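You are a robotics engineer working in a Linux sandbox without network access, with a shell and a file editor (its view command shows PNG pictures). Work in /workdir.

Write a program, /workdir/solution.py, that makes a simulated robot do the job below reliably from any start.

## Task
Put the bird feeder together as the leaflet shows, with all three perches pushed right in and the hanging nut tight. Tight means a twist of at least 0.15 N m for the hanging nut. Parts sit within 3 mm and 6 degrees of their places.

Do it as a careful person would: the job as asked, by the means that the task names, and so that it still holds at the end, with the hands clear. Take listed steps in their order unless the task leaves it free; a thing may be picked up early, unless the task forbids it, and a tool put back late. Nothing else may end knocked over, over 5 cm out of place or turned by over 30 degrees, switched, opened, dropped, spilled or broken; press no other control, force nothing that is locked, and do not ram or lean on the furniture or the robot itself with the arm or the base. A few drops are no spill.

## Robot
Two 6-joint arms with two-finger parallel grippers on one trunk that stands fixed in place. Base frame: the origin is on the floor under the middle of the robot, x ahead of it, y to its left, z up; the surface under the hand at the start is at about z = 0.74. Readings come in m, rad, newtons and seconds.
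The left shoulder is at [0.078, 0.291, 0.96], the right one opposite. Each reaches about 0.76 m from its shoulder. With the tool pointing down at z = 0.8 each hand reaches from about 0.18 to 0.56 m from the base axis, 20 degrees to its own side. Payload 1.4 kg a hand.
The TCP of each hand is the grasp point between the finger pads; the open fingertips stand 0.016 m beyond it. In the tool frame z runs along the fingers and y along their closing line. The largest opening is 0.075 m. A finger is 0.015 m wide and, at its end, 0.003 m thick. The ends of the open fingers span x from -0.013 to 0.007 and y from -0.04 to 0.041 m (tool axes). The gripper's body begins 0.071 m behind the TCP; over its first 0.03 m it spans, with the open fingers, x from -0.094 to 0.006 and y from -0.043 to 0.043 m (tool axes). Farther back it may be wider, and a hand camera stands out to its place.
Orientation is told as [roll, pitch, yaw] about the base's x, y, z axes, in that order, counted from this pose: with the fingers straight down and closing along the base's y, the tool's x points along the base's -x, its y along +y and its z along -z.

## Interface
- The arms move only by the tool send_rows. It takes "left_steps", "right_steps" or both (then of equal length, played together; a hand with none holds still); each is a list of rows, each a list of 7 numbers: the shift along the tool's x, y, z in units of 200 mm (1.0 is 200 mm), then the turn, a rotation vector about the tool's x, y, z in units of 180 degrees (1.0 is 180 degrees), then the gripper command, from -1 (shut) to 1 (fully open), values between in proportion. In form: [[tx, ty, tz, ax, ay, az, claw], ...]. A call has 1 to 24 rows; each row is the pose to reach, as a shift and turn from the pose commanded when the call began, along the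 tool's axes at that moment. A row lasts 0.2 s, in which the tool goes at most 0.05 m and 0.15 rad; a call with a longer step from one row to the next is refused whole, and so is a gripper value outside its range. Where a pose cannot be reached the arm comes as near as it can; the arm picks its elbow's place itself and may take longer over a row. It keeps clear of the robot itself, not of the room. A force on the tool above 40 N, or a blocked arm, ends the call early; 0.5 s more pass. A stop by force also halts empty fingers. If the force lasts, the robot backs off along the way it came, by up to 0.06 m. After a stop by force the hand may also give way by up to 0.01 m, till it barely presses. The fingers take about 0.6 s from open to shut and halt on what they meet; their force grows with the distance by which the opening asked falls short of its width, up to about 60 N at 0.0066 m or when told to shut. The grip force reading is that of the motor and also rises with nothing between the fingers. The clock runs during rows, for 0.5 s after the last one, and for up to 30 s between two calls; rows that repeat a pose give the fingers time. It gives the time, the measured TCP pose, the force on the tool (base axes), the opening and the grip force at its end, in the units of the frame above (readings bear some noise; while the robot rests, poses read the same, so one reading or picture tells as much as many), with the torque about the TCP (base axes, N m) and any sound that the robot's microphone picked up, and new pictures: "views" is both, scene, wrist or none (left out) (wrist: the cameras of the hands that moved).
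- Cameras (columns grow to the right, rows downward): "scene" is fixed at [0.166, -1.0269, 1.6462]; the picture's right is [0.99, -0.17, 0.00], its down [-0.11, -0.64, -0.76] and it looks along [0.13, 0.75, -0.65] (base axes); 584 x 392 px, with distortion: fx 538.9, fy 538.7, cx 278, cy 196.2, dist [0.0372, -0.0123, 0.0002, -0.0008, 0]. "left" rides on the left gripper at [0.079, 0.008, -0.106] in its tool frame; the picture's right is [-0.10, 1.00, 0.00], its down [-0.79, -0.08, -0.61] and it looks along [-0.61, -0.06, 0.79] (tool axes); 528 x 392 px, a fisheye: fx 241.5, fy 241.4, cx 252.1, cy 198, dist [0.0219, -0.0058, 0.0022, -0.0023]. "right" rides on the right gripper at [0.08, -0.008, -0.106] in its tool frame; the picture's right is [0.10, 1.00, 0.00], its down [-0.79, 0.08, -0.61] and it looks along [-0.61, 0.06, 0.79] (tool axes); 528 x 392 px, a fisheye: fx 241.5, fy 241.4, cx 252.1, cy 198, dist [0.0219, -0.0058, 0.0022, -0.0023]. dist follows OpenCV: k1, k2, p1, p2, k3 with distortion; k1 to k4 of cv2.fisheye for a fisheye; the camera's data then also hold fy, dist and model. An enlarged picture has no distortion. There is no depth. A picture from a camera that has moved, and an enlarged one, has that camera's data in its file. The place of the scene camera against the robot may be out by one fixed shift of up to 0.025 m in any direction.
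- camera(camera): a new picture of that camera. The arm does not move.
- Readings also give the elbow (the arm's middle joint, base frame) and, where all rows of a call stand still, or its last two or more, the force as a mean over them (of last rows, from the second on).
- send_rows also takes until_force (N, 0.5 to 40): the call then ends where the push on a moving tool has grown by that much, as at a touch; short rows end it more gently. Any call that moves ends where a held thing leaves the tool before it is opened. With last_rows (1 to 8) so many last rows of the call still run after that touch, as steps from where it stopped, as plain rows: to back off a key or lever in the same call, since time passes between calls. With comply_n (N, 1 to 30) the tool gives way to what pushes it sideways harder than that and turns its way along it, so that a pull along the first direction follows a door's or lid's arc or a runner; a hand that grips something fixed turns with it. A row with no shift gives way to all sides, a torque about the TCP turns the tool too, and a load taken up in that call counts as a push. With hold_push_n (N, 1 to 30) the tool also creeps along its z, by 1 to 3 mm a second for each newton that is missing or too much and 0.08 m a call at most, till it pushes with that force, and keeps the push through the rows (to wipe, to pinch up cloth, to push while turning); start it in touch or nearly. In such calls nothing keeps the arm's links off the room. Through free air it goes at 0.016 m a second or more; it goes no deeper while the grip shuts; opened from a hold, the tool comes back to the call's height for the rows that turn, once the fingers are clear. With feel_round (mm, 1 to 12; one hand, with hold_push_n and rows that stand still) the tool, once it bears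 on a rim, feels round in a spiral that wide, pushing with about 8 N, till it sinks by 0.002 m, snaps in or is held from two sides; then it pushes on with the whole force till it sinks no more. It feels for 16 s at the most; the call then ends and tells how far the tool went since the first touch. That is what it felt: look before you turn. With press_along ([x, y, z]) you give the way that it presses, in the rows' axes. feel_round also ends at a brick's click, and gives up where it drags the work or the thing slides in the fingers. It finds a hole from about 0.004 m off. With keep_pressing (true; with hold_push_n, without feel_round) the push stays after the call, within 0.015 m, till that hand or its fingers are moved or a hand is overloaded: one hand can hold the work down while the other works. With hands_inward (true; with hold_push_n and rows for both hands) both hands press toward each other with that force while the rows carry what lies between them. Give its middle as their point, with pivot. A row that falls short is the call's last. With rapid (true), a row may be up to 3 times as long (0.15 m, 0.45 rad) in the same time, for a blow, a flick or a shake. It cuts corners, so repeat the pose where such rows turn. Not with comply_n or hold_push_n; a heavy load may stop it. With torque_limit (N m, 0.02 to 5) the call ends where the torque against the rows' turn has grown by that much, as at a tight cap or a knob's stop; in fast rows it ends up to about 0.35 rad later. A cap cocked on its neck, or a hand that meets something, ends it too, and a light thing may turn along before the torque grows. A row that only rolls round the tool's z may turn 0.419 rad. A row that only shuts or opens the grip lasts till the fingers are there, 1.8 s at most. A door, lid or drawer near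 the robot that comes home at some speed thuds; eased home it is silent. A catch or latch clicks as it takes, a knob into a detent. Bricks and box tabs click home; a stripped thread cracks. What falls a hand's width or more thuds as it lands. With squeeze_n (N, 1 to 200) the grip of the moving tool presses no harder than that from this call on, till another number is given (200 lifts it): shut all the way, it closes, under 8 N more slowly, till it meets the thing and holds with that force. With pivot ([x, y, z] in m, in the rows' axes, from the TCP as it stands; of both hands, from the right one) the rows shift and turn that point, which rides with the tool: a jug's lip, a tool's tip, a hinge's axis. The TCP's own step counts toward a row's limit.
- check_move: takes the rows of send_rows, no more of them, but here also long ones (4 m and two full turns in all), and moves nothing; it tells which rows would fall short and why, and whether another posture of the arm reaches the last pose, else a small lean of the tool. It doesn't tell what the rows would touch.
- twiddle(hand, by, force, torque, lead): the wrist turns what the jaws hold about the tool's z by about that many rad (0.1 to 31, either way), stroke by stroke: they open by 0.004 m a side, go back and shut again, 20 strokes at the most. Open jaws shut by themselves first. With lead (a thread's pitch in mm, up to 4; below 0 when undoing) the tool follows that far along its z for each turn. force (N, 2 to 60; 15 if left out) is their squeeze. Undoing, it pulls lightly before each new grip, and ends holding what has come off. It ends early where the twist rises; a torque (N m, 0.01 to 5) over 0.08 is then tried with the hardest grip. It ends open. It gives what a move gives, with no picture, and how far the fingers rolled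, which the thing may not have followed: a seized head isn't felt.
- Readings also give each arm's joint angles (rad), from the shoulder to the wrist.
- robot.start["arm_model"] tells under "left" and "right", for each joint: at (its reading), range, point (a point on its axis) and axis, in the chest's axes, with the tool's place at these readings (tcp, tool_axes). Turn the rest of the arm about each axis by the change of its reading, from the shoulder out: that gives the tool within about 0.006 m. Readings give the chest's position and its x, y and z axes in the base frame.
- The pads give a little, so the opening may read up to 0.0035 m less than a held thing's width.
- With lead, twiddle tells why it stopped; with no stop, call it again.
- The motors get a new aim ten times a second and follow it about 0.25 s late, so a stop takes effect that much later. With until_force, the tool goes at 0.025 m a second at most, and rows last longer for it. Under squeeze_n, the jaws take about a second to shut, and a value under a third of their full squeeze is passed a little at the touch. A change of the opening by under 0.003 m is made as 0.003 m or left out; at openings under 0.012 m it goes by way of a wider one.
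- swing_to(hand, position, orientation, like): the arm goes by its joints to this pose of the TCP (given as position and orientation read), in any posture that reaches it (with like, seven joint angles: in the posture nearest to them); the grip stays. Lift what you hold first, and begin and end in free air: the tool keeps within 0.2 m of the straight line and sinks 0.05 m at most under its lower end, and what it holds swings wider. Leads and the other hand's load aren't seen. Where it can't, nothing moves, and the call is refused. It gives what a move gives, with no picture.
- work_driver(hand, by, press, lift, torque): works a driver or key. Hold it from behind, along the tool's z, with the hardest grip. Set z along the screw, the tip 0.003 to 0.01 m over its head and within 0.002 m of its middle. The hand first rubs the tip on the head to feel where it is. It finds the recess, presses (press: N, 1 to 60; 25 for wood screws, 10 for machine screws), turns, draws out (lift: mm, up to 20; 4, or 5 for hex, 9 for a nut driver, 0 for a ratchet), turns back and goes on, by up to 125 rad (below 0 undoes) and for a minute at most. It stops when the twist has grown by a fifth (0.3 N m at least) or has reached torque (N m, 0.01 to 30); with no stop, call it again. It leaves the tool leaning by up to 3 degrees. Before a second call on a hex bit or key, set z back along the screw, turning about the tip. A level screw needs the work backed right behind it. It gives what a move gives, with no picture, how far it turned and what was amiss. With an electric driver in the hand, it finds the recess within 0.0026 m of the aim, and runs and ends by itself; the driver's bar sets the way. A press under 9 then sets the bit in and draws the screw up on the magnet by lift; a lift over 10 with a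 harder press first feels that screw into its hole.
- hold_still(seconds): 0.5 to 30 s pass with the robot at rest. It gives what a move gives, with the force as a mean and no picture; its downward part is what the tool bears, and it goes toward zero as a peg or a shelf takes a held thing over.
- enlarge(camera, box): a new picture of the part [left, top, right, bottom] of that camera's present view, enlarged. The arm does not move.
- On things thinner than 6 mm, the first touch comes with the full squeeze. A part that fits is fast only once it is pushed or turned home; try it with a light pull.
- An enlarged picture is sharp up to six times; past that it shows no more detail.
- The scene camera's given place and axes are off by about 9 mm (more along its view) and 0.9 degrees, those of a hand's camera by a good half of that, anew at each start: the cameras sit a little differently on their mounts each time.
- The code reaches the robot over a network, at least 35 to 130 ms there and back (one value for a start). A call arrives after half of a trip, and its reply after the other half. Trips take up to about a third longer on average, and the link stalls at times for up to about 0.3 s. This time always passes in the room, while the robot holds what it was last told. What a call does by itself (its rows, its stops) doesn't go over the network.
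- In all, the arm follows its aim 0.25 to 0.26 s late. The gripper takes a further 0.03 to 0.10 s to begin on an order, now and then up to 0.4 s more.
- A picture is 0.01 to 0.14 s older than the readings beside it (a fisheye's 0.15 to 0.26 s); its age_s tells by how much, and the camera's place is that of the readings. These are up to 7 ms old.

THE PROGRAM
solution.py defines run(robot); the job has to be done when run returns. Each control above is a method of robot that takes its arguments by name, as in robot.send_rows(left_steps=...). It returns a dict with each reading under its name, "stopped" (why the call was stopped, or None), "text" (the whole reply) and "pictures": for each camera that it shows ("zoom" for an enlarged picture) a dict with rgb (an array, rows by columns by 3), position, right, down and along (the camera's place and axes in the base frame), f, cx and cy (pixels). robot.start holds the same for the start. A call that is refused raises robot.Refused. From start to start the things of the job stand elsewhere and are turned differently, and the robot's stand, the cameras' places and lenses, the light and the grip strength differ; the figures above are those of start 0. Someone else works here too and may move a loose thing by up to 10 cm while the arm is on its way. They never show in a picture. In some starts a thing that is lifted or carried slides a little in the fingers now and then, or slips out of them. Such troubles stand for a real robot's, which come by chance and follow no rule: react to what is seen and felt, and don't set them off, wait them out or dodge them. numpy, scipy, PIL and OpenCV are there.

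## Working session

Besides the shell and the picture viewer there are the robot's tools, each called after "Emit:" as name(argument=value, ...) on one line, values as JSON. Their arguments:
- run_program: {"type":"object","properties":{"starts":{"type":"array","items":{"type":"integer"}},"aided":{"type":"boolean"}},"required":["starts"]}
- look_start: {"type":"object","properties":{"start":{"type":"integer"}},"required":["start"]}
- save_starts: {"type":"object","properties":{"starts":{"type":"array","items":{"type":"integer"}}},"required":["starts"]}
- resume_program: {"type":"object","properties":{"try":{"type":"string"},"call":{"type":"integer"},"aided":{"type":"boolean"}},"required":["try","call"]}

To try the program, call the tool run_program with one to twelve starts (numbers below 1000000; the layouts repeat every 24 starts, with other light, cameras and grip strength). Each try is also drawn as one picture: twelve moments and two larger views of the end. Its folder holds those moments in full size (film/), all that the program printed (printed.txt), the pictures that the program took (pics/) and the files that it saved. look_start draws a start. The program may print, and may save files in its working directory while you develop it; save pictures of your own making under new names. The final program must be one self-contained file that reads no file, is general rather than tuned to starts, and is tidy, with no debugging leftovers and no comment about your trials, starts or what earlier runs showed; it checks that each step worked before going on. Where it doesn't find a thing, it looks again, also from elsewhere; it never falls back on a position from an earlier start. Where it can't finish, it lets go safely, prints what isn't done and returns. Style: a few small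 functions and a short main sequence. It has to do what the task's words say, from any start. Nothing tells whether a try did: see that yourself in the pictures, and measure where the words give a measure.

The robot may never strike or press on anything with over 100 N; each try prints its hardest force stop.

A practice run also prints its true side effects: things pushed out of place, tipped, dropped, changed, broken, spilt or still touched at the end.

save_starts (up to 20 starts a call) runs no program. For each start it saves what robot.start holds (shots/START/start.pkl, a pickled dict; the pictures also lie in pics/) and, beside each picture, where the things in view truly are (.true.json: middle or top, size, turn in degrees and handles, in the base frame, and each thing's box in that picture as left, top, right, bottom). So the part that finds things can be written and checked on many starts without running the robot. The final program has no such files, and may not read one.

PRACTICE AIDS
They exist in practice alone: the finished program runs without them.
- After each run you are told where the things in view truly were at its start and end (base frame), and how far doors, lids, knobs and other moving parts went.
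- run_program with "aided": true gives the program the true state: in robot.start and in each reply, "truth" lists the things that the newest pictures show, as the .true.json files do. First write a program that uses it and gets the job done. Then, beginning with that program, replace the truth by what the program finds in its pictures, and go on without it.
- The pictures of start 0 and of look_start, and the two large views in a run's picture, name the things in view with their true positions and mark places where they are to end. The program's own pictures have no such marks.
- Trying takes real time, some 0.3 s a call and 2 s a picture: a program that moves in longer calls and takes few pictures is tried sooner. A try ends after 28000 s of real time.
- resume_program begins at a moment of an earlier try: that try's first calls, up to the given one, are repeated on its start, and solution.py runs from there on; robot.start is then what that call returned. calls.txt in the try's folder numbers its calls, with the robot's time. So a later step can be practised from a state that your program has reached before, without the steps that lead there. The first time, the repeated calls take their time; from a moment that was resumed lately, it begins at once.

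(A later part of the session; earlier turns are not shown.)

```bash
cd /workdir; cat src/g_perch.py src/h_job.py | head -320
```

```text
# ---------------------------------------------------------------- fitting parts

HOME, MOUTH = 30 * MM, 48 * MM                     # how far out a tenon's tip is when home, and a socket's mouth
OVER = ROD_TOP + 7 * MM

# Heights over the board at which a part meets its fit, is let go, and sits.
HEIGHTS = {kind: array(heights) * MM for kind, heights in {
    CONE: (182, 52, 13.5), COLLAR: (26, 13.5, 13.5), TUBE: (72.5, 63.5, 63.5), ROOF: (168, 139.5, 139.5),
    NUT: (182, 178, 178)}.items()}
NUT_SEAT, PITCH = 172.3 * MM, 1 * MM
EYE_GRIP = Grip(tip_grips(25, (0, -10), pi / 2), spin(Z, angles(24)), 5.1, 40, 35)


def doubt_across(part, base):
    """How unsure the part's place against its base is, across its own axis."""
    rows = (both(part.pose).T @ part.seen_from(base))[:2]
    return np.sqrt(np.linalg.eigvalsh(rows @ part.belief.cov @ rows.T).max())


def enter(track, meet, depth, marks):
    """Brings a held part onto or into its base at this height, and so much deeper. It looks at the part and at
    these marks, with the other hand too if need be; where the part bears on a rim, it backs off and tries again."""
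    arm, part, eyes = track.arm, track.part, [track.arm]
    for attempt in range(5):
        track.settle(meet + 0.007, 1.5 * MM)
        allow_slide(part, 1)
        for eye in eyes:
            for thing in [part] + marks:
                look(eye, thing)
        if attempt in (1, 3) or attempt == 0 and doubt_across(part, track.base) > 0.6 * MM:
            arm.other.grip(0)
            point = apply(track.base.pose @ track.frame, Z * (meet + 0.007))
            if watch_across(arm.other, point, part.pose[:3, 2], 0.6 if part.kind is PERCH else 0.1):
                eyes = [arm, arm.other]
                for thing in marks + [part]:
                    look(arm.other, thing)
        track.settle(meet + 0.003, 0.7 * MM)
        if track.sink(meet - depth):
            return
        arm.bench.dish.loosen(spread(1, 1, 0, 0, 0, 1))
    raise Trouble("the %s does not go in" % part.kind.name)


def confirm(arm, part, marks):
    """Looks at a part on the feeder, from elsewhere too if need be; tells whether it is where it is believed.
    A perch is looked at from its side."""
    axis = part.pose[:3, 2] * (part.kind is PERCH)
    for steep in (0.7, 0.4) if axis.any() else (None, 0.7, 0.3):
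        if steep is None or watch(arm, part.middle, lambda joints, ways, distances: -3 * (
                abs(ways @ axis) + abs(ways[:, 2] - steep) + abs(distances - 0.22)) - 0.2 * norm(joints - arm.joints)):
            if [look(arm, thing) for thing in marks + [part]][-1]:
                return True
    return False


def plan_perch(bench, perch, detour):
    taken = [other.local[:3, 2] for other in bench.perches if other.parent is bench.collar]
    way = shift(Z, array([MOUTH + 0.012, HOME]))
    return best((*plan_carry(bench, perch, bench.collar.pose @ socket @ way, detour), socket)
                for socket in SOCKETS if all(axis @ socket[:3, 2] < 0.5 for axis in taken))


def fit_perch(bench, perch):
    collar = bench.collar
    if perch.parent is not collar:
        arm, hold, socket = prepare(bench, perch, lambda detour: plan_perch(bench, perch, detour))
        pick(arm, perch, hold)
        track = Track(arm, perch, collar, socket, [MOUTH + 0.012, HOME])
        watch_near(arm, collar.middle + 0.02 * Z, track.tool(MOUTH))
        if not any([look(arm, part) for part in (collar, bench.dish)]):
            raise Trouble("cannot see the feeder")
        arm.travel(track.tool(MOUTH + 0.017))
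        enter(track, MOUTH, MOUTH - HOME - 0.004, [collar, bench.dish])
        arm.glide(track.tool(HOME), 0.25)
        arm.press(-4 * perch.pose[:3, 2])
        let_go(arm, perch, collar)
        if is_home(arm, perch):
            return
    push_home(bench, perch)


def is_home(arm, perch):
    """Measures whether a perch that has just been pushed is right in."""
    bench, socket = arm.bench, max(SOCKETS, key=lambda socket: socket[:3, 2] @ perch.local[:3, 2])
    perch.place(bench.collar, socket @ shift(Z, HOME), spread(0.4, 0.4, 2, 3, 3, 0.1), socket @ shift(Z, MOUTH - 0.004))
    bench.dish.loosen(spread(1.5, 1.5, 0, 0, 0, 1))
    if not confirm(arm, perch, [bench.collar]):
        check_not_dropped(bench, perch)
    return norm(perch.local[:2, 3]) < HOME + 2 * MM


def beyond(perch, gap):
    return frame(apply(perch.pose, Z * (74 * MM + gap)))


def plan_push(bench, perch):
    """The mark, the arm, and the tool's pose against the fingertips, for pushing on the end of a perch."""
    inward = -perch.pose[:3, 2]
    tools = hand_poses(0 * Z, angles(18), np.arange(-0.9, 0.7, 0.25), (-0.5, 0, 0.5)) @ shift(Z, -0.01)
    tools = tools[(tools[:, :3, 2] @ inward > -0.3) & (tools[:, :3, 0] @ inward > -0.4)]
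    marks = [arm.rate(array([beyond(perch, 0.02), beyond(perch, 0)]) @ tools[:, None], [0], perch) for arm in bench.arms]
    return best((row.max(), arm, tools[row.argmax()]) for row, arm in zip(marks, bench.arms))


def push_home(bench, perch):
    """Pushes on the end of a perch with shut fingertips; the perches fit loosely, and work their way out in time."""
    mark, arm, tool = plan_push(bench, perch)
    arm.grip(0)
    if mark > 0:
        arm.travel(beyond(perch, 0.02) @ tool)
        if not any([look(arm, part) for part in (bench.dish, perch)]):
            raise Trouble("cannot see the feeder")
        arm.settle(beyond(perch, 0.013) @ tool, 2 * MM)
        arm.glide(shift(Z, MM) @ beyond(perch, -MM) @ tool, 0.15)
        arm.glide(beyond(perch, 0.02) @ tool)
    if not is_home(arm, perch):
        raise Trouble("a perch does not go right in")


def check_not_dropped(bench, part):
    """For a part that was felt to go home but doesn't show there: makes sure that it doesn't lie on the board."""
    base, local, part.known = part.parent, part.local, False
    if sweep(bench, [part]):
        raise Trouble("the %s has come off" % part.kind.name)
    part.place(base, local, spread(1, 1, 1, 2, 2, 5))
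    part.known = True


def plan_stack(bench, part, detour):
    return plan_carry(bench, part, bench.dish.pose @ shift(Z, np.linspace(OVER, HEIGHTS[part.kind][1], 3)), detour)


def plan_turning(bench):
    """The mark, the arm, and the tool's pose against the nut at the start of half a turn clockwise."""
    way = bench.dish.pose @ shift(Z, HEIGHTS[NUT][2]) @ spin(Z, -np.linspace(0, pi, 7))
    rated = [(rate_ways(arm, bench.nut, way, EYE_GRIP.poses, EYE_GRIP), arm) for arm in bench.arms]
    return best((marks.max(), arm, chain(EYE_GRIP.turns, EYE_GRIP.poses)[marks.argmax()]) for marks, arm in rated)


def last_steps(bench):
    """How well the nut can be put on and turned, and the perches be pushed, where the feeder stands."""
    mark = min(1, 2 * plan_turning(bench)[0])
    for perch in bench.perches:
        mark = mark and min(mark, 3 * plan_push(bench, perch)[0])
    return mark and min(mark, 8 * plan_stack(bench, bench.nut, 0.2)[0])


def stack(bench, part):
    dish, (meet, stop, seat) = bench.dish, HEIGHTS[part.kind]
    if part.rides_on(dish):
        return
    arm, hold = prepare(bench, part, lambda detour: plan_stack(bench, part, detour),
                        lambda: last_steps(bench) if part is bench.roof else 1)
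    pick(arm, part, hold)
    base = bench.collar if part is bench.tube else dish
    track = Track(arm, part, base, shift(Z, -FLOOR * (base is not dish)), np.linspace(OVER, stop, 3))
    marks = [other for other in (bench.collar, bench.roof, dish) if other.rides_on(dish)]
    watch_near(arm, bench.rod.pose[:3, 3] - 0.06 * Z, track.tool(OVER))
    if not any([look(arm, other) for other in marks + [bench.rod]]):
        raise Trouble("cannot see the feeder")
    arm.travel(track.tool(OVER + 0.006))
    try:
        lower(track, marks)
    except Trouble:
        arm.glide(track.tool(OVER + 0.006))
        raise
    let_go(arm, part, base)
    turn = turned(Z, X, part.local[:3, 0]) if part is bench.nut else turned(Z, X, track.frame[:3, 0])
    part.place(base, frame(track.frame[:3, 3] + Z * seat, Z * turn), spread(0.6, 0.6, 2, 1.5, 1.5, 3))
    if not confirm(arm, part, marks[-1:]):
        check_not_dropped(bench, part)


def lower(track, marks):
    """Brings a held part from over the rod down to where it is let go."""
    arm, part, (meet, stop, _) = track.arm, track.part, HEIGHTS[track.part.kind]
    if meet < 0.1:
        allow_slide(part, 1)
        look(arm, part)
        arm.glide(track.tool(meet + 0.025))
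    enter(track, meet, min(meet - stop, 0.012), marks + [arm.bench.rod] * int(meet > 0.1))
    if stop < meet - 0.013:
        park(arm.other)
        arm.glide(track.tool(stop + 0.008), 0.3)
        if not track.sink(stop):
            raise Trouble("the %s does not go down" % part.kind.name)


def tighten(bench, nut):
    """Turns the nut by its eye, half a turn at a time, until the wrist feels it tight."""
    dish, (mark, arm, first) = bench.dish, plan_turning(bench)
    if mark == 0:
        raise Trouble("cannot reach the nut's eye")

    def tool(turn):
        return dish.pose @ shift(Z, nut.local[2, 3]) @ spin(Z, -turn) @ first

    def reached(pose):
        return turned(Z, pose[:3, 1], tool(pi / 2)[:3, 1]) + pi / 2

    def swing(turn, **options):
        return arm.follow(arm.joints_for(tool(np.linspace(reached(arm.pose), turn, 40))), **options)

    arm.grip(EYE_GRIP.gap)
    way = arm.way_out(tool(np.linspace(0, pi, 7)))
    arm.travel(arm.pose_at(way[-1]))
    if not [look(arm, part) for part in (nut, bench.roof)][-1]:
        raise Trouble("cannot see the feeder")
    arm.follow(arm.way_out([tool(reached(arm.pose))])[::-1], 0.3)
    stops = 0
    for _ in range(18):
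        start = (turned(Z, nut.local[:3, 0], first[:3, 1]) + 0.3) % pi - 0.3
        swing(start)
        look(arm, bench.roof)
        arm.settle(tool(start), 1.2 * MM)
        arm.grip(0, EYE_GRIP.squeeze)
        if not EYE_GRIP.holds(arm):
            raise Trouble("missed the nut's eye")
        stopped = swing(pi, push=-4 * Z, torque_limit=0.3)
        turn = reached(arm.pose) - start
        arm.grip(EYE_GRIP.gap)
        height = max(nut.local[2, 3] - PITCH * turn / 2 / pi, NUT_SEAT)
        nut.place(dish, frame(Z * height, Z * (turned(Z, X, first[:3, 1]) - start - turn)), spread(0.2, 0.2, 1, 0.2, 0.2, 5))
        dish.loosen(spread(1, 1, 0, 0, 0, 2))
        stops = (stops + 1) * stopped
        if stops == 2:
            break
    way = arm.way_out(tool(np.linspace(0, pi, 7)))
    swing(reached(arm.pose_at(way[0])))
    arm.follow(way, 0.3)
    confirm(arm, nut, [bench.roof])
    if stops < 2 or nut.local[2, 3] > NUT_SEAT + 2.5 * MM:
        raise Trouble("the nut does not get tight")


# ---------------------------------------------------------------- the job

def free_hands(bench):
    """Puts back what a hand still holds, gives up what it has lost, and takes both hands away."""
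    for arm in sorted(bench.arms, key=lambda arm: len(arm.held)):
        for part in [part for part in arm.held if part.parent is arm]:
            if GRIPS[part.kind].holds(arm):
                set_down(arm, part, part.picked_at)
            else:
                part.rest_again(30)
                part.known = False
        if arm.clearance(arm.joints[None])[0] < 0.005:
            arm.grip(min(arm.gap + 0.02, OPEN))
            arm.withdraw()
        park(arm)
    park(*bench.arms)


def lower_and_open(bench):
    """The last resort: brings what a hand holds straight down until it touches, and lets go of it."""
    for arm in bench.arms:
        if arm.held:
            drop = min(apply(part.pose, part.kind.skin)[:, 2].min() for part in arm.held) - BOARD
            path = arm.line(shift(Z, -drop) @ arm.pose)
            arm.follow(path[np.isfinite(path).all(1)], 0.3, until_force=6)
            let_go(arm, next(part for part in arm.held if part.parent is arm), None)


def do_step(bench, step, part):
    free_hands(bench)
    take_stock(bench)
    step(bench, part)


def attempt(action, bench, *details):
    """Tries an action several times, each time asking for an easier layout; tells whether it worked."""
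    for bench.good in (0.15, 0.15, 0.25, 0.25, 0.35):
        try:
            action(bench, *details)
            return True
        except Trouble as why:
            print("trouble:", why)
    return False


def steps(bench):
    return ([(stack, bench.cone), (stack, bench.collar)] + [(fit_perch, perch) for perch in bench.perches]
            + [(stack, bench.tube), (stack, bench.roof), (stack, bench.nut), (tighten, bench.nut)]
            + [(push_home, perch) for perch in bench.perches])


def run(robot):
    bench = Bench(robot)
    ready = attempt(survey, bench)
    to_do = steps(bench)
    while ready and to_do and attempt(do_step, bench, *to_do[0]):
        to_do.pop(0)
    if not attempt(free_hands, bench):
        attempt(lower_and_open, bench)
    for step, part in to_do:
        print("not done: %s (%s)" % (step.__name__.replace("_", " "), part.kind.name))
```

```bash
cd /workdir; cat dev/harness.py dev/full.py sum.sh last.sh ov.py | head -330
```

```text
"dev only: logs, checkpoints"
import sys,os,pickle,io,time,traceback,glob,json
import numpy as np, cv2
import feeder as F
from feeder import *
np.set_printoptions(precision=2,suppress=True,linewidth=220)
KINDS={k.name:k for k in (DISH,CONE,COLLAR,PERCH,TUBE,ROOF,NUT,ROD,TIPS,CRADLES)}
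class G: n=0; t=0; logf=None; bench=None; truth=None; pic=None; last={}; quiet=False
def log(*a):
    s='%4d %6.1f '%(G.n,G.t)+' '.join(str(x) for x in a)
    if G.logf: G.logf.write(s+'\n'); G.logf.flush()
    elif not G.quiet: print(s)
F.log=log
class Spy:
    def __init__(s,robot): s._r=robot; s.start=robot.start; s.Refused=robot.Refused
    def __getattr__(s,name):
        f=getattr(s._r,name)
        def call(**k):
            t0=time.time()
            try: r=f(**k)
            except s._r.Refused as e:
                log('REFUSED',name,str(e)[:300]); raise
            c=G.cost.setdefault(name,[0,0]); c[0]+=1; c[1]+=round(time.time()-t0,1)
            G.n+=1; G.t=r.get('time',G.t); G.reply=r
            if r.get('truth'): G.truth=r['truth']
            if r.get('pictures'): G.pic={k:v for k,v in list(r['pictures'].values())[0].items() if k!='rgb'}
            txt=r.get('text','')
            extra=[l for l in txt.split('\n') if l and not l.startswith(('time','left_','right_','chest','truth','stops so far')) and 'joints allow' not in l] if name not in('enlarge','camera') else []
            if G.gaps and name=='send_rows': log('   gaps',[(r[h+'_finger_gap'],r[h+'_gripper_force']) for h in('left','right')])
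            if r.get('stopped') or (extra and G.verbose): log('  reply',name,r.get('stopped'),extra)
            return r
        return call
G.cost={}; G.verbose=True; G.gaps=False
class Pk(pickle.Pickler):
    def persistent_id(s,o):
        if isinstance(o,F.Kind): return o.name
        if isinstance(o,Spy) or o is getattr(G.bench,'robot',0): return 'robot'
        if isinstance(o,np.ndarray) and o.ndim==3 and o.size>1e5: return 'none'
class Up(pickle.Unpickler):
    def persistent_load(s,k): return s.robot if k=='robot' else None if k=='none' else KINDS[k]
def dump(o,f):
    with open(f,'wb') as h: Pk(h).dump(o)
def undump(f,robot=None):
    u=Up(open(f,'rb')); u.robot=robot; return u.load()
def mark(name,*extra):
    dump((G.bench,G.n,extra),f'ck_{name}.pkl'); log('MARK',name,'call',G.n)
def overlay(pic,kind,pose,hiding,pose0=None):
    im=np.clip(pic.rgb,0,255).astype(np.uint8); k=528/len(im); im=cv2.resize(im,(528,528),interpolation=cv2.INTER_CUBIC)
    for P,cols in ((pose0,((0,255,255),)*2),(pose,((255,0,0),(0,0,255)))):
        if P is None: continue
        e=Edges(pic,kind,P,hiding,(7 if P is pose else 14)/k)
        if len(e.points)==0: continue
        for u,o in zip(e.project(P)[0],e.outline): cv2.circle(im,tuple(np.round(((u+.5)*k-.5)*16).astype(int).tolist()),18,cols[0] if o else cols[1],-1,cv2.LINE_AA,4)
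    return im
_fit,_measure=F.fit,F.measure
def fit_(picture,kind,pose,prior,doubt,blockers):
    r=_fit(picture,kind,pose,prior,doubt,blockers); G.last=dict(crop=picture,pose=r[0],info=r[1],agree=r[2],prior=prior,doubt=doubt,hiding=blockers,size=picture.size); return r
def measure_(arm,part,picture,*a,**k):
    if G.logf: dump((arm.bench,arm.side,arm.belief.bodies.index(part),G.pic,a),f'm/{G.n:04d}.pkl')
    t=time.time(); ok=_measure(arm,part,picture,*a,**k); L=G.last
    tw=twist_between(L['prior'],L['pose']); w=both(arm.camera.pose)@tw*np.repeat([1e3,1/DEG],3)
    G.line='%s %s %s agree %.2f chi %.1f size %d'%(arm.side[0].upper(),part.kind.name,'ok' if ok else 'NO',L['agree'],tw@solve(L['doubt'],tw),L['size'])
    log('see',G.line,w.round(1),'%.1fs'%(time.time()-t))
    G.im=overlay(L['crop'],part.kind,L['pose'],L['hiding'],L['prior'])
    cv2.putText(G.im,'%d %s'%(G.n,G.line),(3,18),0,.55,(255,255,0),2)
    if G.logf: cv2.imwrite(f'm/{G.n:04d}.jpg',G.im[...,::-1])
    return ok
F.fit,F.measure=fit_,measure_
U=np.repeat([1e3,1/DEG],3)
def rel(a,c):
    J=both(c.pose).T@a.seen_from(c); return twist_between(SAME,inv(c.pose)@a.pose)*U, np.sqrt(np.diag(J@a.belief.cov@J.T))*U
def report(b):
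    for a in b.arms:
        sd=np.sqrt(np.diag(b.belief.cov))
        log(a.side,'base',a.values[:3]*1e3,'off',a.values[3:9]/DEG,'sd',sd[a.errors][3:9]/DEG,'sag',a.values[9:15]/DEG,'cam',twist_between(a.mount,a.camera.local)*np.repeat([1e3,1/DEG],3),'sd',sd[a.camera.errors]*np.repeat([1e3,1/DEG],3))
    for p in b.parts: log(p.kind.name,p.known,(p.middle*1e3).round(1),'z axis',p.pose[:3,2],'yaw %.1f'%(np.arctan2(p.pose[1,0],p.pose[0,0])/DEG))
    log('board',b.board.round(3).tolist())
def begin(robot,ck=None):
    os.makedirs('m',exist_ok=True); G.logf=open('log.txt','w'); spy=Spy(robot); G.n=0; G.truth=robot.start.get('truth')
    if ck:
        G.bench,G.n,G.extra=undump(ck,spy); log('resumed',ck)
    else: G.bench=Bench(spy)
    return G.bench
def guarded(f,*a):
    try: f(*a)
    except Exception:
        log(traceback.format_exc()); print(traceback.format_exc()[-700:])
def snap(cam,name,box=None):
    r=G.bench.robot.enlarge(camera=cam,box=box) if box else G.bench.robot.camera(camera=cam)
    cv2.imwrite(name+'.jpg',list(r['pictures'].values())[0]['rgb'][...,::-1])
def scene(P,size,name):
    if not hasattr(G,'sc'): G.sc=G.bench.robot.camera(camera='scene')['pictures']['scene']
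    c=G.sc; x=array([c['right'],c['down'],c['along']])@(array(P)-c['position']); u=x[:2]/x[2]*c['f']+[c['cx'],c['cy']]; w=size*c['f']/x[2]/2
    box=[int(max(0,u[0]-w*1.3)),int(max(0,u[1]-w)),int(min(583,u[0]+w*1.3)),int(min(391,u[1]+w))]
    try: snap('scene',name,box)
    except Exception: pass
def load_pic(run,ref):
    for f in sorted(glob.glob(run+'/pics/*.json')):
        d=json.load(open(f))
        if 'f' in d and all(np.allclose(d[k],ref[k]) for k in ('f','cx','cy','position','age_s')): break
    else: raise KeyError
    d['rgb']=cv2.imread(f[:-4]+'png')[...,::-1].copy(); return Picture(d)
def replay(run,n):
    b,side,i,ref,a=undump(f'{run}/m/{n:04d}.pkl'); arm=getattr(b,side); G.n=n
    return b,arm,b.belief.bodies[i],load_pic(run,ref),a
def tile(ims,cols=4,scale=.7,out='/workdir/pics/m.png'):
    ims=[cv2.resize(i,None,fx=scale,fy=scale,interpolation=cv2.INTER_AREA) for i in ims]
    h=max(i.shape[0] for i in ims);w=max(i.shape[1] for i in ims)
    W=np.zeros((h*((len(ims)+cols-1)//cols),w*cols,3),np.uint8)
    for k,i in enumerate(ims): W[k//cols*h:k//cols*h+i.shape[0],k%cols*w:k%cols*w+i.shape[1]]=i
    cv2.imwrite(out,W[...,::-1])
_glide=F.Arm.glide
def glide_(self,goal,*a,**k):
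    q0=self.joints; tq=self.joints_for(goal); r=_glide(self,goal,*a,**k)
    if G.moves: log('   glide',self.side[0],'want',((tq-q0)*1e3).round(),'miss',((tq-self.joints)*1e3).round(),'lead',((self.aim-self.joints)*1e3).round(),(twist_between(self.pose,goal)*U).round(1))
    return r
F.Arm.glide=glide_; G.moves=True
def zoom(arm,P,name,half=44):
    u=arm.lens.pixels(apply(inv(arm.camera.pose),P)); u=np.clip(u,half,arm.lens.size-half-1); snap(arm.side,name,np.r_[u-half,u+half].astype(int).tolist())
import sys; sys.path.insert(0,'/workdir/dev')
from harness import *
import harness
def truth(b):
    if not G.truth: return
    b.robot.camera(camera='scene'); T=G.truth; d=next((t for t in T if t['name']=='feeder dish'),None)
    if d: log('   truth',[(t['name'].split()[-1][:4],round(1e3*float(np.hypot(*np.subtract(t['centre'],d['centre'])[:2])),1),round(1e3*t['foot_top_z'][0]-749),t.get('tilt')) for t in T if np.hypot(*np.subtract(t['centre'],d['centre'])[:2])<.08 and 'board' not in t['name']])
def trace(name,fmt=lambda *a:''):
    f=getattr(F,name)
    def g(*a,**k):
        log('>',name,fmt(*a)); return f(*a,**k)
    g.__name__=name; setattr(F,name,g)
trace('set_down',lambda a,p,g:'%s %s %s'%(a.side,p.kind.name,g[:2,3])); trace('grasp',lambda a,p,h:'%s %s'%(a.side,p.kind.name)); trace('enter'); trace('sweep',lambda b,w:[p.kind.name for p in w if not p.known]); trace('let_go'); trace('check_not_dropped'); trace('watch_across'); trace('confirm'); trace('push_home'); trace('tighten')
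_tg=F.Arm.glide
def tglide(self,goal,*a):
    _tg(self,goal,*a); t=G.track
    if t: d=twist_between(SAME,inv(t.base.pose@t.frame)@t.part.pose)*U; d[:2]=(t.frame[:3,:3]@np.r_[d[:2],0])[[0,2] if abs(t.frame[2,2])<.5 else [0,1]]; log('   sink want %.1f'%(1e3*(inv(t.base.pose@t.frame)@goal@t.part.local)[2,3]),d.round(1),G.reply[self.side+'_force'])
F.Arm.glide=tglide; G.track=None
_sink=F.Track.sink
def sink(self,stop):
    d=twist_between(SAME,inv(self.base.pose@self.frame)@self.part.pose)*U; log('   sink from',d.round(1),'doubt %.2f'%(1e3*doubt_across(self.part,self.base)))
    G.track=self
    try: r=_sink(self,stop)
    finally: G.track=None
    if not r: log('   sink failed')
    return r
F.Track.sink=sink
_home=F.is_home
def home(a,p):
    r=_home(a,p); log('   perch out %.1f'%(1e3*norm(p.local[:2,3])-30)); return r
F.is_home=home
_prep=F.prepare
def prep(b,part,plan,*a):
    t=time.time(); r=_prep(b,part,plan,*a); log('> plan',part.kind.name,r[0].side,'%.2f'%plan(0)[0],'%ds'%(time.time()-t)); return r
F.prepare=prep
_send=F.Arm.send
def send(self,aims,loaded,**k):
    r=_send(self,aims,loaded,**k); f=G.reply[self.side+'_force']
    if r or norm(f)>14: log('   force',self.side[0],f,self.torque)
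    return r
F.Arm.send=send
_grip=F.Arm.grip
def grip(self,gap,*a):
    _grip(self,gap,*a)
    if a: log('   grip',self.side[0],self.gap,G.reply[self.side+'_force'])
F.Arm.grip=grip
def say(*s):
    s=' '.join(map(str,s))
    log('!!',s); print(G.n,s)
    e=sys.exc_info()[2]
    if e: log('   at',[(x.name,x.lineno) for x in traceback.extract_tb(e) if 'feeder' in x.filename])
F.print=say; G.moves=False
_att=F.attempt
def att(action,b,*a):
    if a: mark('s%d'%[s[1] is a[1] and s[0].__name__==a[0].__name__ for s in F.steps(b)].index(True))
    r=_att(action,b,*a); truth(b); return r
F.attempt=att
def job(b,first,last):
    if first<0: F.attempt(F.survey,b); report(b)
    for step,part in F.steps(b)[max(first,0):last]:
        if not F.attempt(F.do_step,b,step,part): say('not done: '+part.kind.name); break
    F.attempt(F.free_hands,b); mark('end')
def main(robot,ck=None,last=None):
    t=time.time(); b=begin(robot,ck and glob.glob('/workdir/runs/%s*/ck_s%d.pkl'%ck)[0]); guarded(job,b,ck[1] if ck else -1,last); log('END %ds'%(time.time()-t),{k:(v[0],int(v[1])) for k,v in G.cost.items()},'cpu %d'%time.process_time())
#!/bin/bash
# sum.sh RUNPREFIX : the steps and troubles of a run
for p in "$@"; do for d in /workdir/runs/$p*; do echo "== $(basename $d)"; grep -E '!!|at \[|perch out|> plan|set_down|sweep \[.[a-z]|REFUSED|reply|END|Error|check_not|force|sink failed' $d/log.txt | grep -v "None \['stops so far" | awk '{$2=""; k=$3 $4 $5 $6 $7; if(k!=p || $3!="reply")print; p=k}' | cut -c1-${W:-150} | head -${N:-45}; grep truth $d/log.txt | tail -1 | cut -c1-330; done; done
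#!/bin/bash
d=$(ls -d /workdir/runs/* | tail -1); echo $d; tail -n ${1:-200} $d/log.txt | cut -c1-${2:-200}
import sys,glob; sys.path.insert(0,'/workdir/dev')
from harness import tile,cv2
run=glob.glob('/workdir/runs/'+sys.argv[1])[0]; cols,scale=int(sys.argv[2]),float(sys.argv[3]); ims=[]
for a in sys.argv[4:]:
    f=f'{run}/m/{int(a):04d}.jpg' if a.isdigit() else (glob.glob(f'{run}/{a}')+glob.glob(f'{run}/{a}.jpg')+glob.glob(f'{run}/pics/{a}.png'))[0]
    im=cv2.imread(f)[...,::-1].copy()
    if not a.isdigit(): cv2.putText(im,a,(3,18),0,.55,(255,255,0),2)
    ims.append(im)
tile(ims,cols,scale)
```

```bash
cd /workdir; grep -n -E 'enter|sink|collar|!!|rod|dish' runs/058_start40/log.txt | awk '$2>=130 && $2<=230' | cut -c1-190 | head -110
```

```text
104: 132  188.4 see L collar ok agree 0.84 chi 6.6 size 200 [ 1.5  2.  -1.3  0.3 -0.1  0.2] 0.5s
105: 134  190.7 see L collar ok agree 0.85 chi 2.2 size 200 [ 0.3  0.6 -1.1  0.1  0.   0. ] 0.5s
107: 140  199.0 see L collar ok agree 0.73 chi 1.0 size 200 [ 0.3  1.6  1.4  1.2 -0.1  0.1] 0.4s
108: 142  202.8 see L dish ok agree 0.94 chi 7.0 size 200 [-3.2 -1.2  0.9 -0.1  0.5 -0. ] 0.4s
109: 143  202.8 see L rod ok agree 0.85 chi 1.2 size 117 [ 0.1  0.1 -0.1 -0.3 -0.1  0. ] 0.1s
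110: 145  207.1 see L collar NO agree 0.55 chi 3.8 size 199 [ 0.1 -0.  -2.5 -0.1  0.  -0.2] 0.5s
111: 146  207.1 see L collar ok agree 0.61 chi 0.8 size 190 [-0.2 -0.1 -2.5 -0.3  0.2 -4.1] 0.5s
112: 147  212.1 > enter 
113: 150  214.6 see L collar ok agree 0.73 chi 1.0 size 200 [ 0.4  0.1  0.1  0.1 -0.4  0.1] 0.4s
114: 151  214.6 see L dish ok agree 0.89 chi 8.4 size 200 [ 0.  -2.4  1.  -0.3  0.  -0. ] 0.3s
115: 156  220.6    sink from [ 0.7 -1.  27.4  0.  -0.6  0.2] doubt 0.54
116: 157  221.6    sink want 21.4 [ 0.4 -0.8 22.   0.2 -0.3  0.1] [-0.5, 0.6, -1.9]
117: 158  222.6    sink want 15.4 [ 1.2 -3.8 20.3 -1.3 -0.4 -0.2] [0.2, 0.2, 2.5]
118: 158  222.6    sink failed
119: 161  225.1 see L collar NO agree 0.42 chi 19.5 size 200 [ 0.3 -0.7 -4.3  1.1 -0.4 -0.4] 0.5s
120: 162  225.1 see L collar NO agree 0.44 chi 3.2 size 191 [-1.   1.  -6.9  2.8  1.1 -2.5] 0.4s
121: 163  225.1 see L dish ok agree 0.92 chi 0.9 size 200 [ 0.4 -0.7  0.3  0.  -0.1  0. ] 0.3s
123: 166  233.5 see R dish ok agree 0.63 chi 6.4 size 200 [-2.5  1.8 -0.5  0.2  0.1  0.4] 0.4s
124: 167  233.5 see R collar ok agree 0.83 chi 17.3 size 200 [ 0.3  3.3  0.5  3.9 -1.4 -1.1] 0.5s
125: 171  239.2    sink from [ 0.5 -1.2 28.4  0.3  1.2 -0.7] doubt 0.69
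126: 172  240.8    sink want 22.4 [ 1.6 -0.5 23.4 -0.1 -0.  -0.1] [0.9, -0.7, -2.7]
127: 173  241.8    sink want 16.4 [ 0.5 -3.3 20.7 -0.6 -0.3  0.1] [-0.1, 1.1, 3.7]
128: 174  242.8    sink want 12.0 [ 0.2 -7.7 19.8 -2.2  0.  -0.3] [-1.7, 1.9, 6.4]
129: 174  242.8    sink failed
130: 178  246.3 see L collar NO agree 0.32 chi 26.0 size 200 [-0.3 -1.4 -5.9 -0.3  0.1 -0.5] 0.4s
131: 179  246.3 see L collar NO agree 0.44 chi 4.4 size 194 [ 1.5 -1.7 -7.5 -0.9 -2.1 -5.2] 0.5s
132: 180  246.3 see L dish ok agree 0.94 chi 0.2 size 200 [ 0.3  0.2  0.2  0.  -0.  -0.2] 0.3s
133: 181  246.3 see R collar ok agree 0.73 chi 11.0 size 200 [-0.8  2.8  0.   2.1 -0.8 -1.1] 0.5s
134: 182  246.3 see R dish ok agree 0.71 chi 3.1 size 200 [-0.1  1.7  0.2  0.1  0.  -0. ] 0.4s
135: 189  256.7    sink from [-2.  -0.4 27.2 -0.5  0.4 -0.3] doubt 0.77
136: 190  257.7    sink want 21.2 [ 1.2 -0.6 22.9 -0.2 -0.2  0.1] [0.0, 0.4, -0.6]
137: 191  258.6    sink want 15.2 [ 0.4 -3.3 19.9 -0.7 -0.2 -0. ] [0.7, 1.4, 4.2]
138: 191  258.6    sink failed
139: 197  264.2 see L collar NO agree 0.47 chi 4.7 size 200 [ 1.   1.9 -0.8  2.2 -1.   0. ] 0.4s
140: 198  264.2 see L collar NO agree 0.39 chi 5.1 size 193 [-0.8  0.1 -8.6  0.9  3.5 -4.4] 0.4s
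141: 199  264.2 see L dish ok agree 0.95 chi 0.7 size 200 [ 0.5 -0.6  0.5 -0.1 -0.1  0.2] 0.3s
142: 200  264.2 see R collar ok agree 0.78 chi 10.6 size 200 [ 0.5  3.8 -0.8  2.7 -1.2 -1. ] 0.5s
143: 201  264.2 see R dish ok agree 0.63 chi 1.4 size 200 [ 0.1  0.8 -0.   0.1  0.  -0.1] 0.3s
145: 204  269.7 see R dish ok agree 0.69 chi 4.8 size 200 [ 0.1  1.6  0.7  0.2 -0.  -0.1] 0.3s
146: 205  269.7 see R collar ok agree 0.79 chi 3.2 size 200 [ 0.   0.6 -0.1  0.1 -0.2 -0.6] 0.4s
147: 210  276.3    sink from [ 0.8 -1.2 29.3 -0.3  0.8 -0.7] doubt 0.68
148: 211  277.9    sink want 23.3 [ 0.  -1.1 26.  -0.2  0.3 -0.1] [0.2, -0.7, -2.3]
149: 212  279.4    sink want 17.3 [ 0.4 -2.8 19.6 -0.8 -0.1  0.1] [0.8, -0.3, 1.3]
150: 213  280.4    sink want 12.0 [ 1.7 -3.8 17.4 -1.4 -0.4  0.3] [-0.3, 0.7, 3.7]
151: 213  280.4    sink failed
152: 216  283.0 see L collar NO agree 0.26 chi 6.3 size 200 [-0.4 -1.  -2.7 -1.5  0.5 -0.1] 0.4s
153: 217  283.0 see L collar NO agree 0.52 chi 17.2 size 196 [  0.8   1.  -17.    1.3   1.4  -4.2] 0.5s
154: 218  283.0 see L dish ok agree 0.96 chi 1.4 size 200 [ 0.7  0.9  0.2 -0.  -0.1 -0.5] 0.4s
155: 219  283.0 see R collar ok agree 0.79 chi 21.3 size 200 [-0.   4.6 -0.1  5.1 -1.1 -1. ] 0.6s
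156: 220  283.0 see R dish ok agree 0.67 chi 1.0 size 200 [-0.   0.1 -0.2  0.   0.  -0.2] 0.4s
157: 224  290.8    sink from [ 0.5 -0.2 29.1 -0.1 -0.5  0.1] doubt 0.78
158: 225  291.8    sink want 23.1 [ 1.8 -0.3 22.8 -0.1 -0.4  0.1] [-0.4, -0.5, -1.9]
159: 226  292.7    sink want 17.1 [ 0.7 -1.3 19.7 -0.4 -0.1 -0.1] [0.8, -0.5, 2.0]
160: 227  293.7    sink want 12.0 [ 1.1 -4.6 16.9 -1.5  0.   0. ] [0.4, 0.3, 3.4]
161: 227  293.7    sink failed
162: 228  297.9 !! trouble: the collar does not go in
163: 228  297.9    at [('attempt', 1709), ('do_step', 1702), ('stack', 1598), ('lower', 1616), ('enter', 1476)]
164: 229  302.7 > set_down left collar [0.43 0.22]
```

```bash
cd /workdir; head -75 runs/058_start40/log.txt | cut -c1-230
```

```text
   2    1.8 see L fingertips ok agree 0.88 chi 3.1 size 150 [-4.8 -2.8  5.6 -0.2  0.  -0.2] 0.1s
   5    9.7 see R fingertips ok agree 0.95 chi 3.5 size 150 [-2.4 -5.6 -0.3 -0.2  0.1 -0.2] 0.1s
   6   14.4 > sweep ['dish']
   9   17.0 see L dish NO agree 0.22 chi 38.8 size 175 [ 36.8  26.4 -64.3   1.   16.7  24.4] 0.9s
  10   17.0 see L dish ok agree 0.88 chi 1.3 size 152 [ 3.6  9.   6.1 -1.5  0.2 -2.9] 0.9s
  12   26.3   reply send_rows None ["left hand out of reach, approached as far as the arm can: row 6 (row 6: the arm would meet the robot's body; short by 0.003 m and 0.105 rad)"]
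  13   26.3 see L dish ok agree 0.88 chi 7.0 size 200 [ -5.7 -12.4   0.1  -0.3   0.3   0.8] 0.4s
  14   30.8   reply send_rows None ["left hand out of reach, approached as far as the arm can: row 16 (row 16: the arm would meet the robot's body; short by 0.003 m and 0.052 rad)"]
  15   31.6   reply send_rows None ["left hand out of reach, approached as far as the arm can: row 1 (row 1: the arm would meet the robot's body; short by 0.01 m and 0.122 rad)"]
  16   31.6 see L dish ok agree 0.80 chi 12.2 size 200 [ 2.2 -2.5  0.5 -0.7  0.2  0.3] 0.3s
  17   33.3   reply send_rows None ["left hand out of reach, approached as far as the arm can: row 3 (row 3: the arm would meet the robot's body; short by 0.004 m and 0.087 rad)"]
  18   34.1   reply send_rows None ["left hand out of reach, approached as far as the arm can: row 1 (row 1: the arm would meet the robot's body; short by 0.016 m and 0.122 rad)"]
  19   34.1 see L dish ok agree 0.81 chi 2.2 size 200 [ 0.7 -0.5 -0.6 -0.1  0.1  0.1] 0.5s
  20   35.6   reply send_rows None ["left hand out of reach, approached as far as the arm can: row 1 (row 1: the arm would meet the robot's body; short by 0.005 m and 0.052 rad)"]
  21   36.4   reply send_rows None ["left hand out of reach, approached as far as the arm can: row 1 (row 1: the arm would meet the robot's body; short by 0.003 m and 0.122 rad)"]
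  22   36.4 see L dish ok agree 0.84 chi 0.9 size 200 [ 0.4 -0.5 -0.4 -0.   0.1  0. ] 0.3s
  25   44.9 see L dish ok agree 0.92 chi 14.2 size 200 [-6.3  0.3 -3.9  0.5  1.5  0.3] 0.4s
  27   49.9 see L dish ok agree 0.73 chi 4.6 size 200 [-0.8  0.8  2.   0.3  0.3  0. ] 0.3s
  34   65.2 see R dish ok agree 0.79 chi 1.6 size 137 [-16.6  13.7  11.    2.5   1.3   0.5] 0.3s
  37   74.9 see R dish ok agree 0.74 chi 1.0 size 187 [ 2.4  0.4  1.9  0.4 -0.2 -0.1] 0.2s
  39   79.0 see R dish ok agree 0.83 chi 1.5 size 182 [-1.5  2.3  0.4  0.4  0.2  0.2] 0.2s
  41   85.4   reply send_rows None ["right hand out of reach, approached as far as the arm can: row 1 (row 1: the arm would meet the robot's body; short by 0.007 m and 0.122 rad)"]
  42   85.4 see R dish ok agree 0.90 chi 6.7 size 200 [-3.2 -0.5  1.2 -0.2  0.4  0.5] 0.2s
  44   90.5 see R dish ok agree 0.82 chi 4.4 size 200 [ 1.4 -0.5 -2.1 -0.   0.   0. ] 0.3s
  46   94.5 see R dish ok agree 0.77 chi 2.3 size 200 [-1.5  0.7 -0.6 -0.1  0.3  0.1] 0.3s
  50  101.5 > sweep ['roof', 'collar', 'cone', 'tube', 'perch', 'perch', 'perch', 'nut']
  53  104.4 see L roof ok agree 0.69 chi 8.3 size 121 [ 18.9 -20.   -3.2   0.    0.3   0. ] 0.2s
  54  104.4 see L collar ok agree 0.82 chi 6.5 size 137 [19.5  0.6 -1.7  0.2  0.2 -1.4] 0.9s
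  55  104.4 see L cone NO agree 0.43 chi 0.2 size 15 [-1.4  2.3 -0.   0.  -0.  -0. ] 0.1s
  56  104.4 see L perch ok agree 0.60 chi 2.6 size 35 [-13.1  -2.2   1.5  -0.   -0.2  -1.3] 0.3s
  57  104.4 see L perch ok agree 0.90 chi 0.7 size 28 [-6.7  2.6  0.1 -0.  -0.4 -0.3] 0.4s
  58  104.4 see L perch ok agree 0.77 chi 0.1 size 32 [ 1.   0.7 -0.7 -0.   0.5  1.4] 0.4s
  59  104.4 see L nut ok agree 0.81 chi 3.1 size 30 [-10.    6.1  -0.1   0.6   0.5   3.8] 0.9s
  62  113.4 see L cone ok agree 0.93 chi 1.5 size 79 [-0.4 -0.2  1.5  0.2  0.1  0. ] 0.1s
  63  113.4 see L tube ok agree 0.90 chi 7.1 size 80 [-13.6  12.2  -0.1   0.4   0.3   0. ] 0.2s
  64  113.4    truth [('dish', 0.0, 0, 0)]
  64  113.4 left base [-3.42 -3.18  0.49] off [-0.11  0.41  1.    0.31  1.19 -0.52] sd [0.48 0.27 0.45 0.45 0.1  0.34] sag [ 0.   -2.04 -1.69  2.12  3.22 -0.  ] cam [-3.89  2.27  6.05 -0.23 -0.15  0.04] sd [0.34 0.61 0.57 0.1  0.1
  64  113.4 right base [ 3.43  3.18 -0.89] off [-0.5  -0.25  0.64  2.08  0.86 -0.27] sd [0.48 0.4  0.5  0.45 0.12 0.32] sag [0.   0.85 0.51 3.54 3.64 0.  ] cam [-2.77  6.07  0.03  0.2   0.08  0.04] sd [0.39 0.64 0.47 0.11 0.11 0.2
  64  113.4 dish True [245.5  67.6 840. ] z axis [0. 0. 1.] yaw -12.3
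  64  113.4 roof True [ 438.9 -108.2  765.5] z axis [-0.  0.  1.] yaw 0.0
  64  113.4 collar True [435.5 219.9 778.5] z axis [ 0. -0.  1.] yaw 8.5
  64  113.4 cone True [236.3 323.4 762.5] z axis [ 0. -0.  1.] yaw -0.0
  64  113.4 tube True [372.8 420.9 791.5] z axis [ 0. -0.  1.] yaw -0.0
  64  113.4 perch True [256.9 -90.9 764.6] z axis [ 1.   -0.03  0.  ] yaw -2.3
  64  113.4 perch True [ 255.5 -212.7  762.8] z axis [-1.    0.01 -0.01] yaw -0.4
  64  113.4 perch True [ 255.9 -153.6  762.1] z axis [ 1.    0.02 -0.01] yaw -178.2
  64  113.4 nut True [ 287.1 -250.9  758. ] z axis [-0.94 -0.06 -0.33] yaw 5.3
  64  113.4 board [[0.148, -0.345], [0.488, 0.495]]
  64  113.4 MARK s0 call 64
  65  113.4 see L dish ok agree 0.89 chi 8.7 size 146 [-1.6  4.4 -0.4  0.2  0.1 -0.2] 0.3s
  66  113.4 see R roof ok agree 0.95 chi 18.2 size 157 [-2.8 -5.1 -6.3 -0.5  0.7 -0.2] 0.2s
  67  113.4 see L collar ok agree 0.76 chi 12.4 size 167 [-1.1  1.8 -2.4  0.1  0.4  0.3] 0.4s
  68  113.4 see L cone ok agree 0.88 chi 1.5 size 79 [-0.   0.1  1.5  0.2  0.   0. ] 0.1s
  69  113.4 see L tube ok agree 0.90 chi 0.2 size 80 [-0.2 -0.1  0.4  0.1  0.   0. ] 0.1s
  70  113.4 see R perch NO agree 0.52 chi 1.2 size 85 [-0.9 -3.8 -1.8 -0.  -0.3  1.4] 0.2s
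  71  113.4 see R perch NO agree 0.52 chi 0.6 size 85 [-0.8 -5.1 -0.6 -0.  -0.3  2. ] 0.2s
  72  113.4 see L perch ok agree 0.66 chi 0.2 size 33 [ 0.5 -0.5 -0.2  0.   0.1  0.1] 0.1s
  73  113.4 see R perch ok agree 0.95 chi 0.2 size 109 [-0.2 -0.4  0.7  0.  -0.1  0.1] 0.2s
  74  113.4 see R perch NO agree 0.54 chi 0.2 size 100 [-0.2  0.9  1.  -0.   0.6 -1. ] 0.1s
  75  113.4 see R perch NO agree 0.49 chi 0.1 size 100 [-0.1  0.4  1.1 -0.   0.4 -0.3] 0.1s
  76  113.4 see R nut ok agree 0.89 chi 2.9 size 80 [ 0.9  0.  -1.5  0.2 -0.7 -0.8] 0.4s
  76  113.4 > sweep ['perch']
  79  121.4 see L perch ok agree 0.78 chi 0.1 size 32 [-1.   1.4  0.9 -0.   0.5  1.6] 0.4s
  79  121.4 > plan cone left 0.41 0s
  79  121.4 > grasp left cone
  82  127.7 see L cone ok agree 0.92 chi 6.1 size 189 [-3.3  1.1 -0.6  0.6  0.8 -0. ] 0.2s
  84  129.5 see L cone ok agree 0.88 chi 4.1 size 200 [-0.7  0.1 -0.7  0.4  0.7 -0. ] 0.2s
  88  136.3    grip l 0.0368 [-0.3, -1.1, -0.4]
  90  138.7 see L cone ok agree 0.92 chi 3.2 size 192 [-0.8  1.2 -1.   0.6  1.5  0.1] 0.1s
  93  147.8 see L dish ok agree 0.93 chi 5.1 size 199 [-1.3 -0.7  1.9 -0.   0.4  0.1] 0.3s
  94  147.8 see L rod ok agree 0.57 chi 3.1 size 167 [ 0.7  0.2  0.6 -0.2  0.1  0.1] 0.1s
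  95  152.4 > enter 
  97  153.4 see L cone ok agree 0.93 chi 0.4 size 200 [-0.  -0.2  0.4 -0.3 -0.1  0. ] 0.2s
  98  153.4 see L dish ok agree 0.97 chi 5.7 size 200 [-0.3 -2.5  1.7 -0.4  0.  -0.1] 0.3s
  99  153.4 see L rod NO agree 0.00 chi 0.0 size 167 [0. 0. 0. 0. 0. 0.] 0.1s
```

```bash
cd /workdir; python3 ov.py '058*' 3 0.9 134 140 146 150 161 167; cp pics/m.png pics/m1.png;  python3 ov.py '058*' 3 0.9 151 166 181 200 205 219
```

```text
(no output)
```

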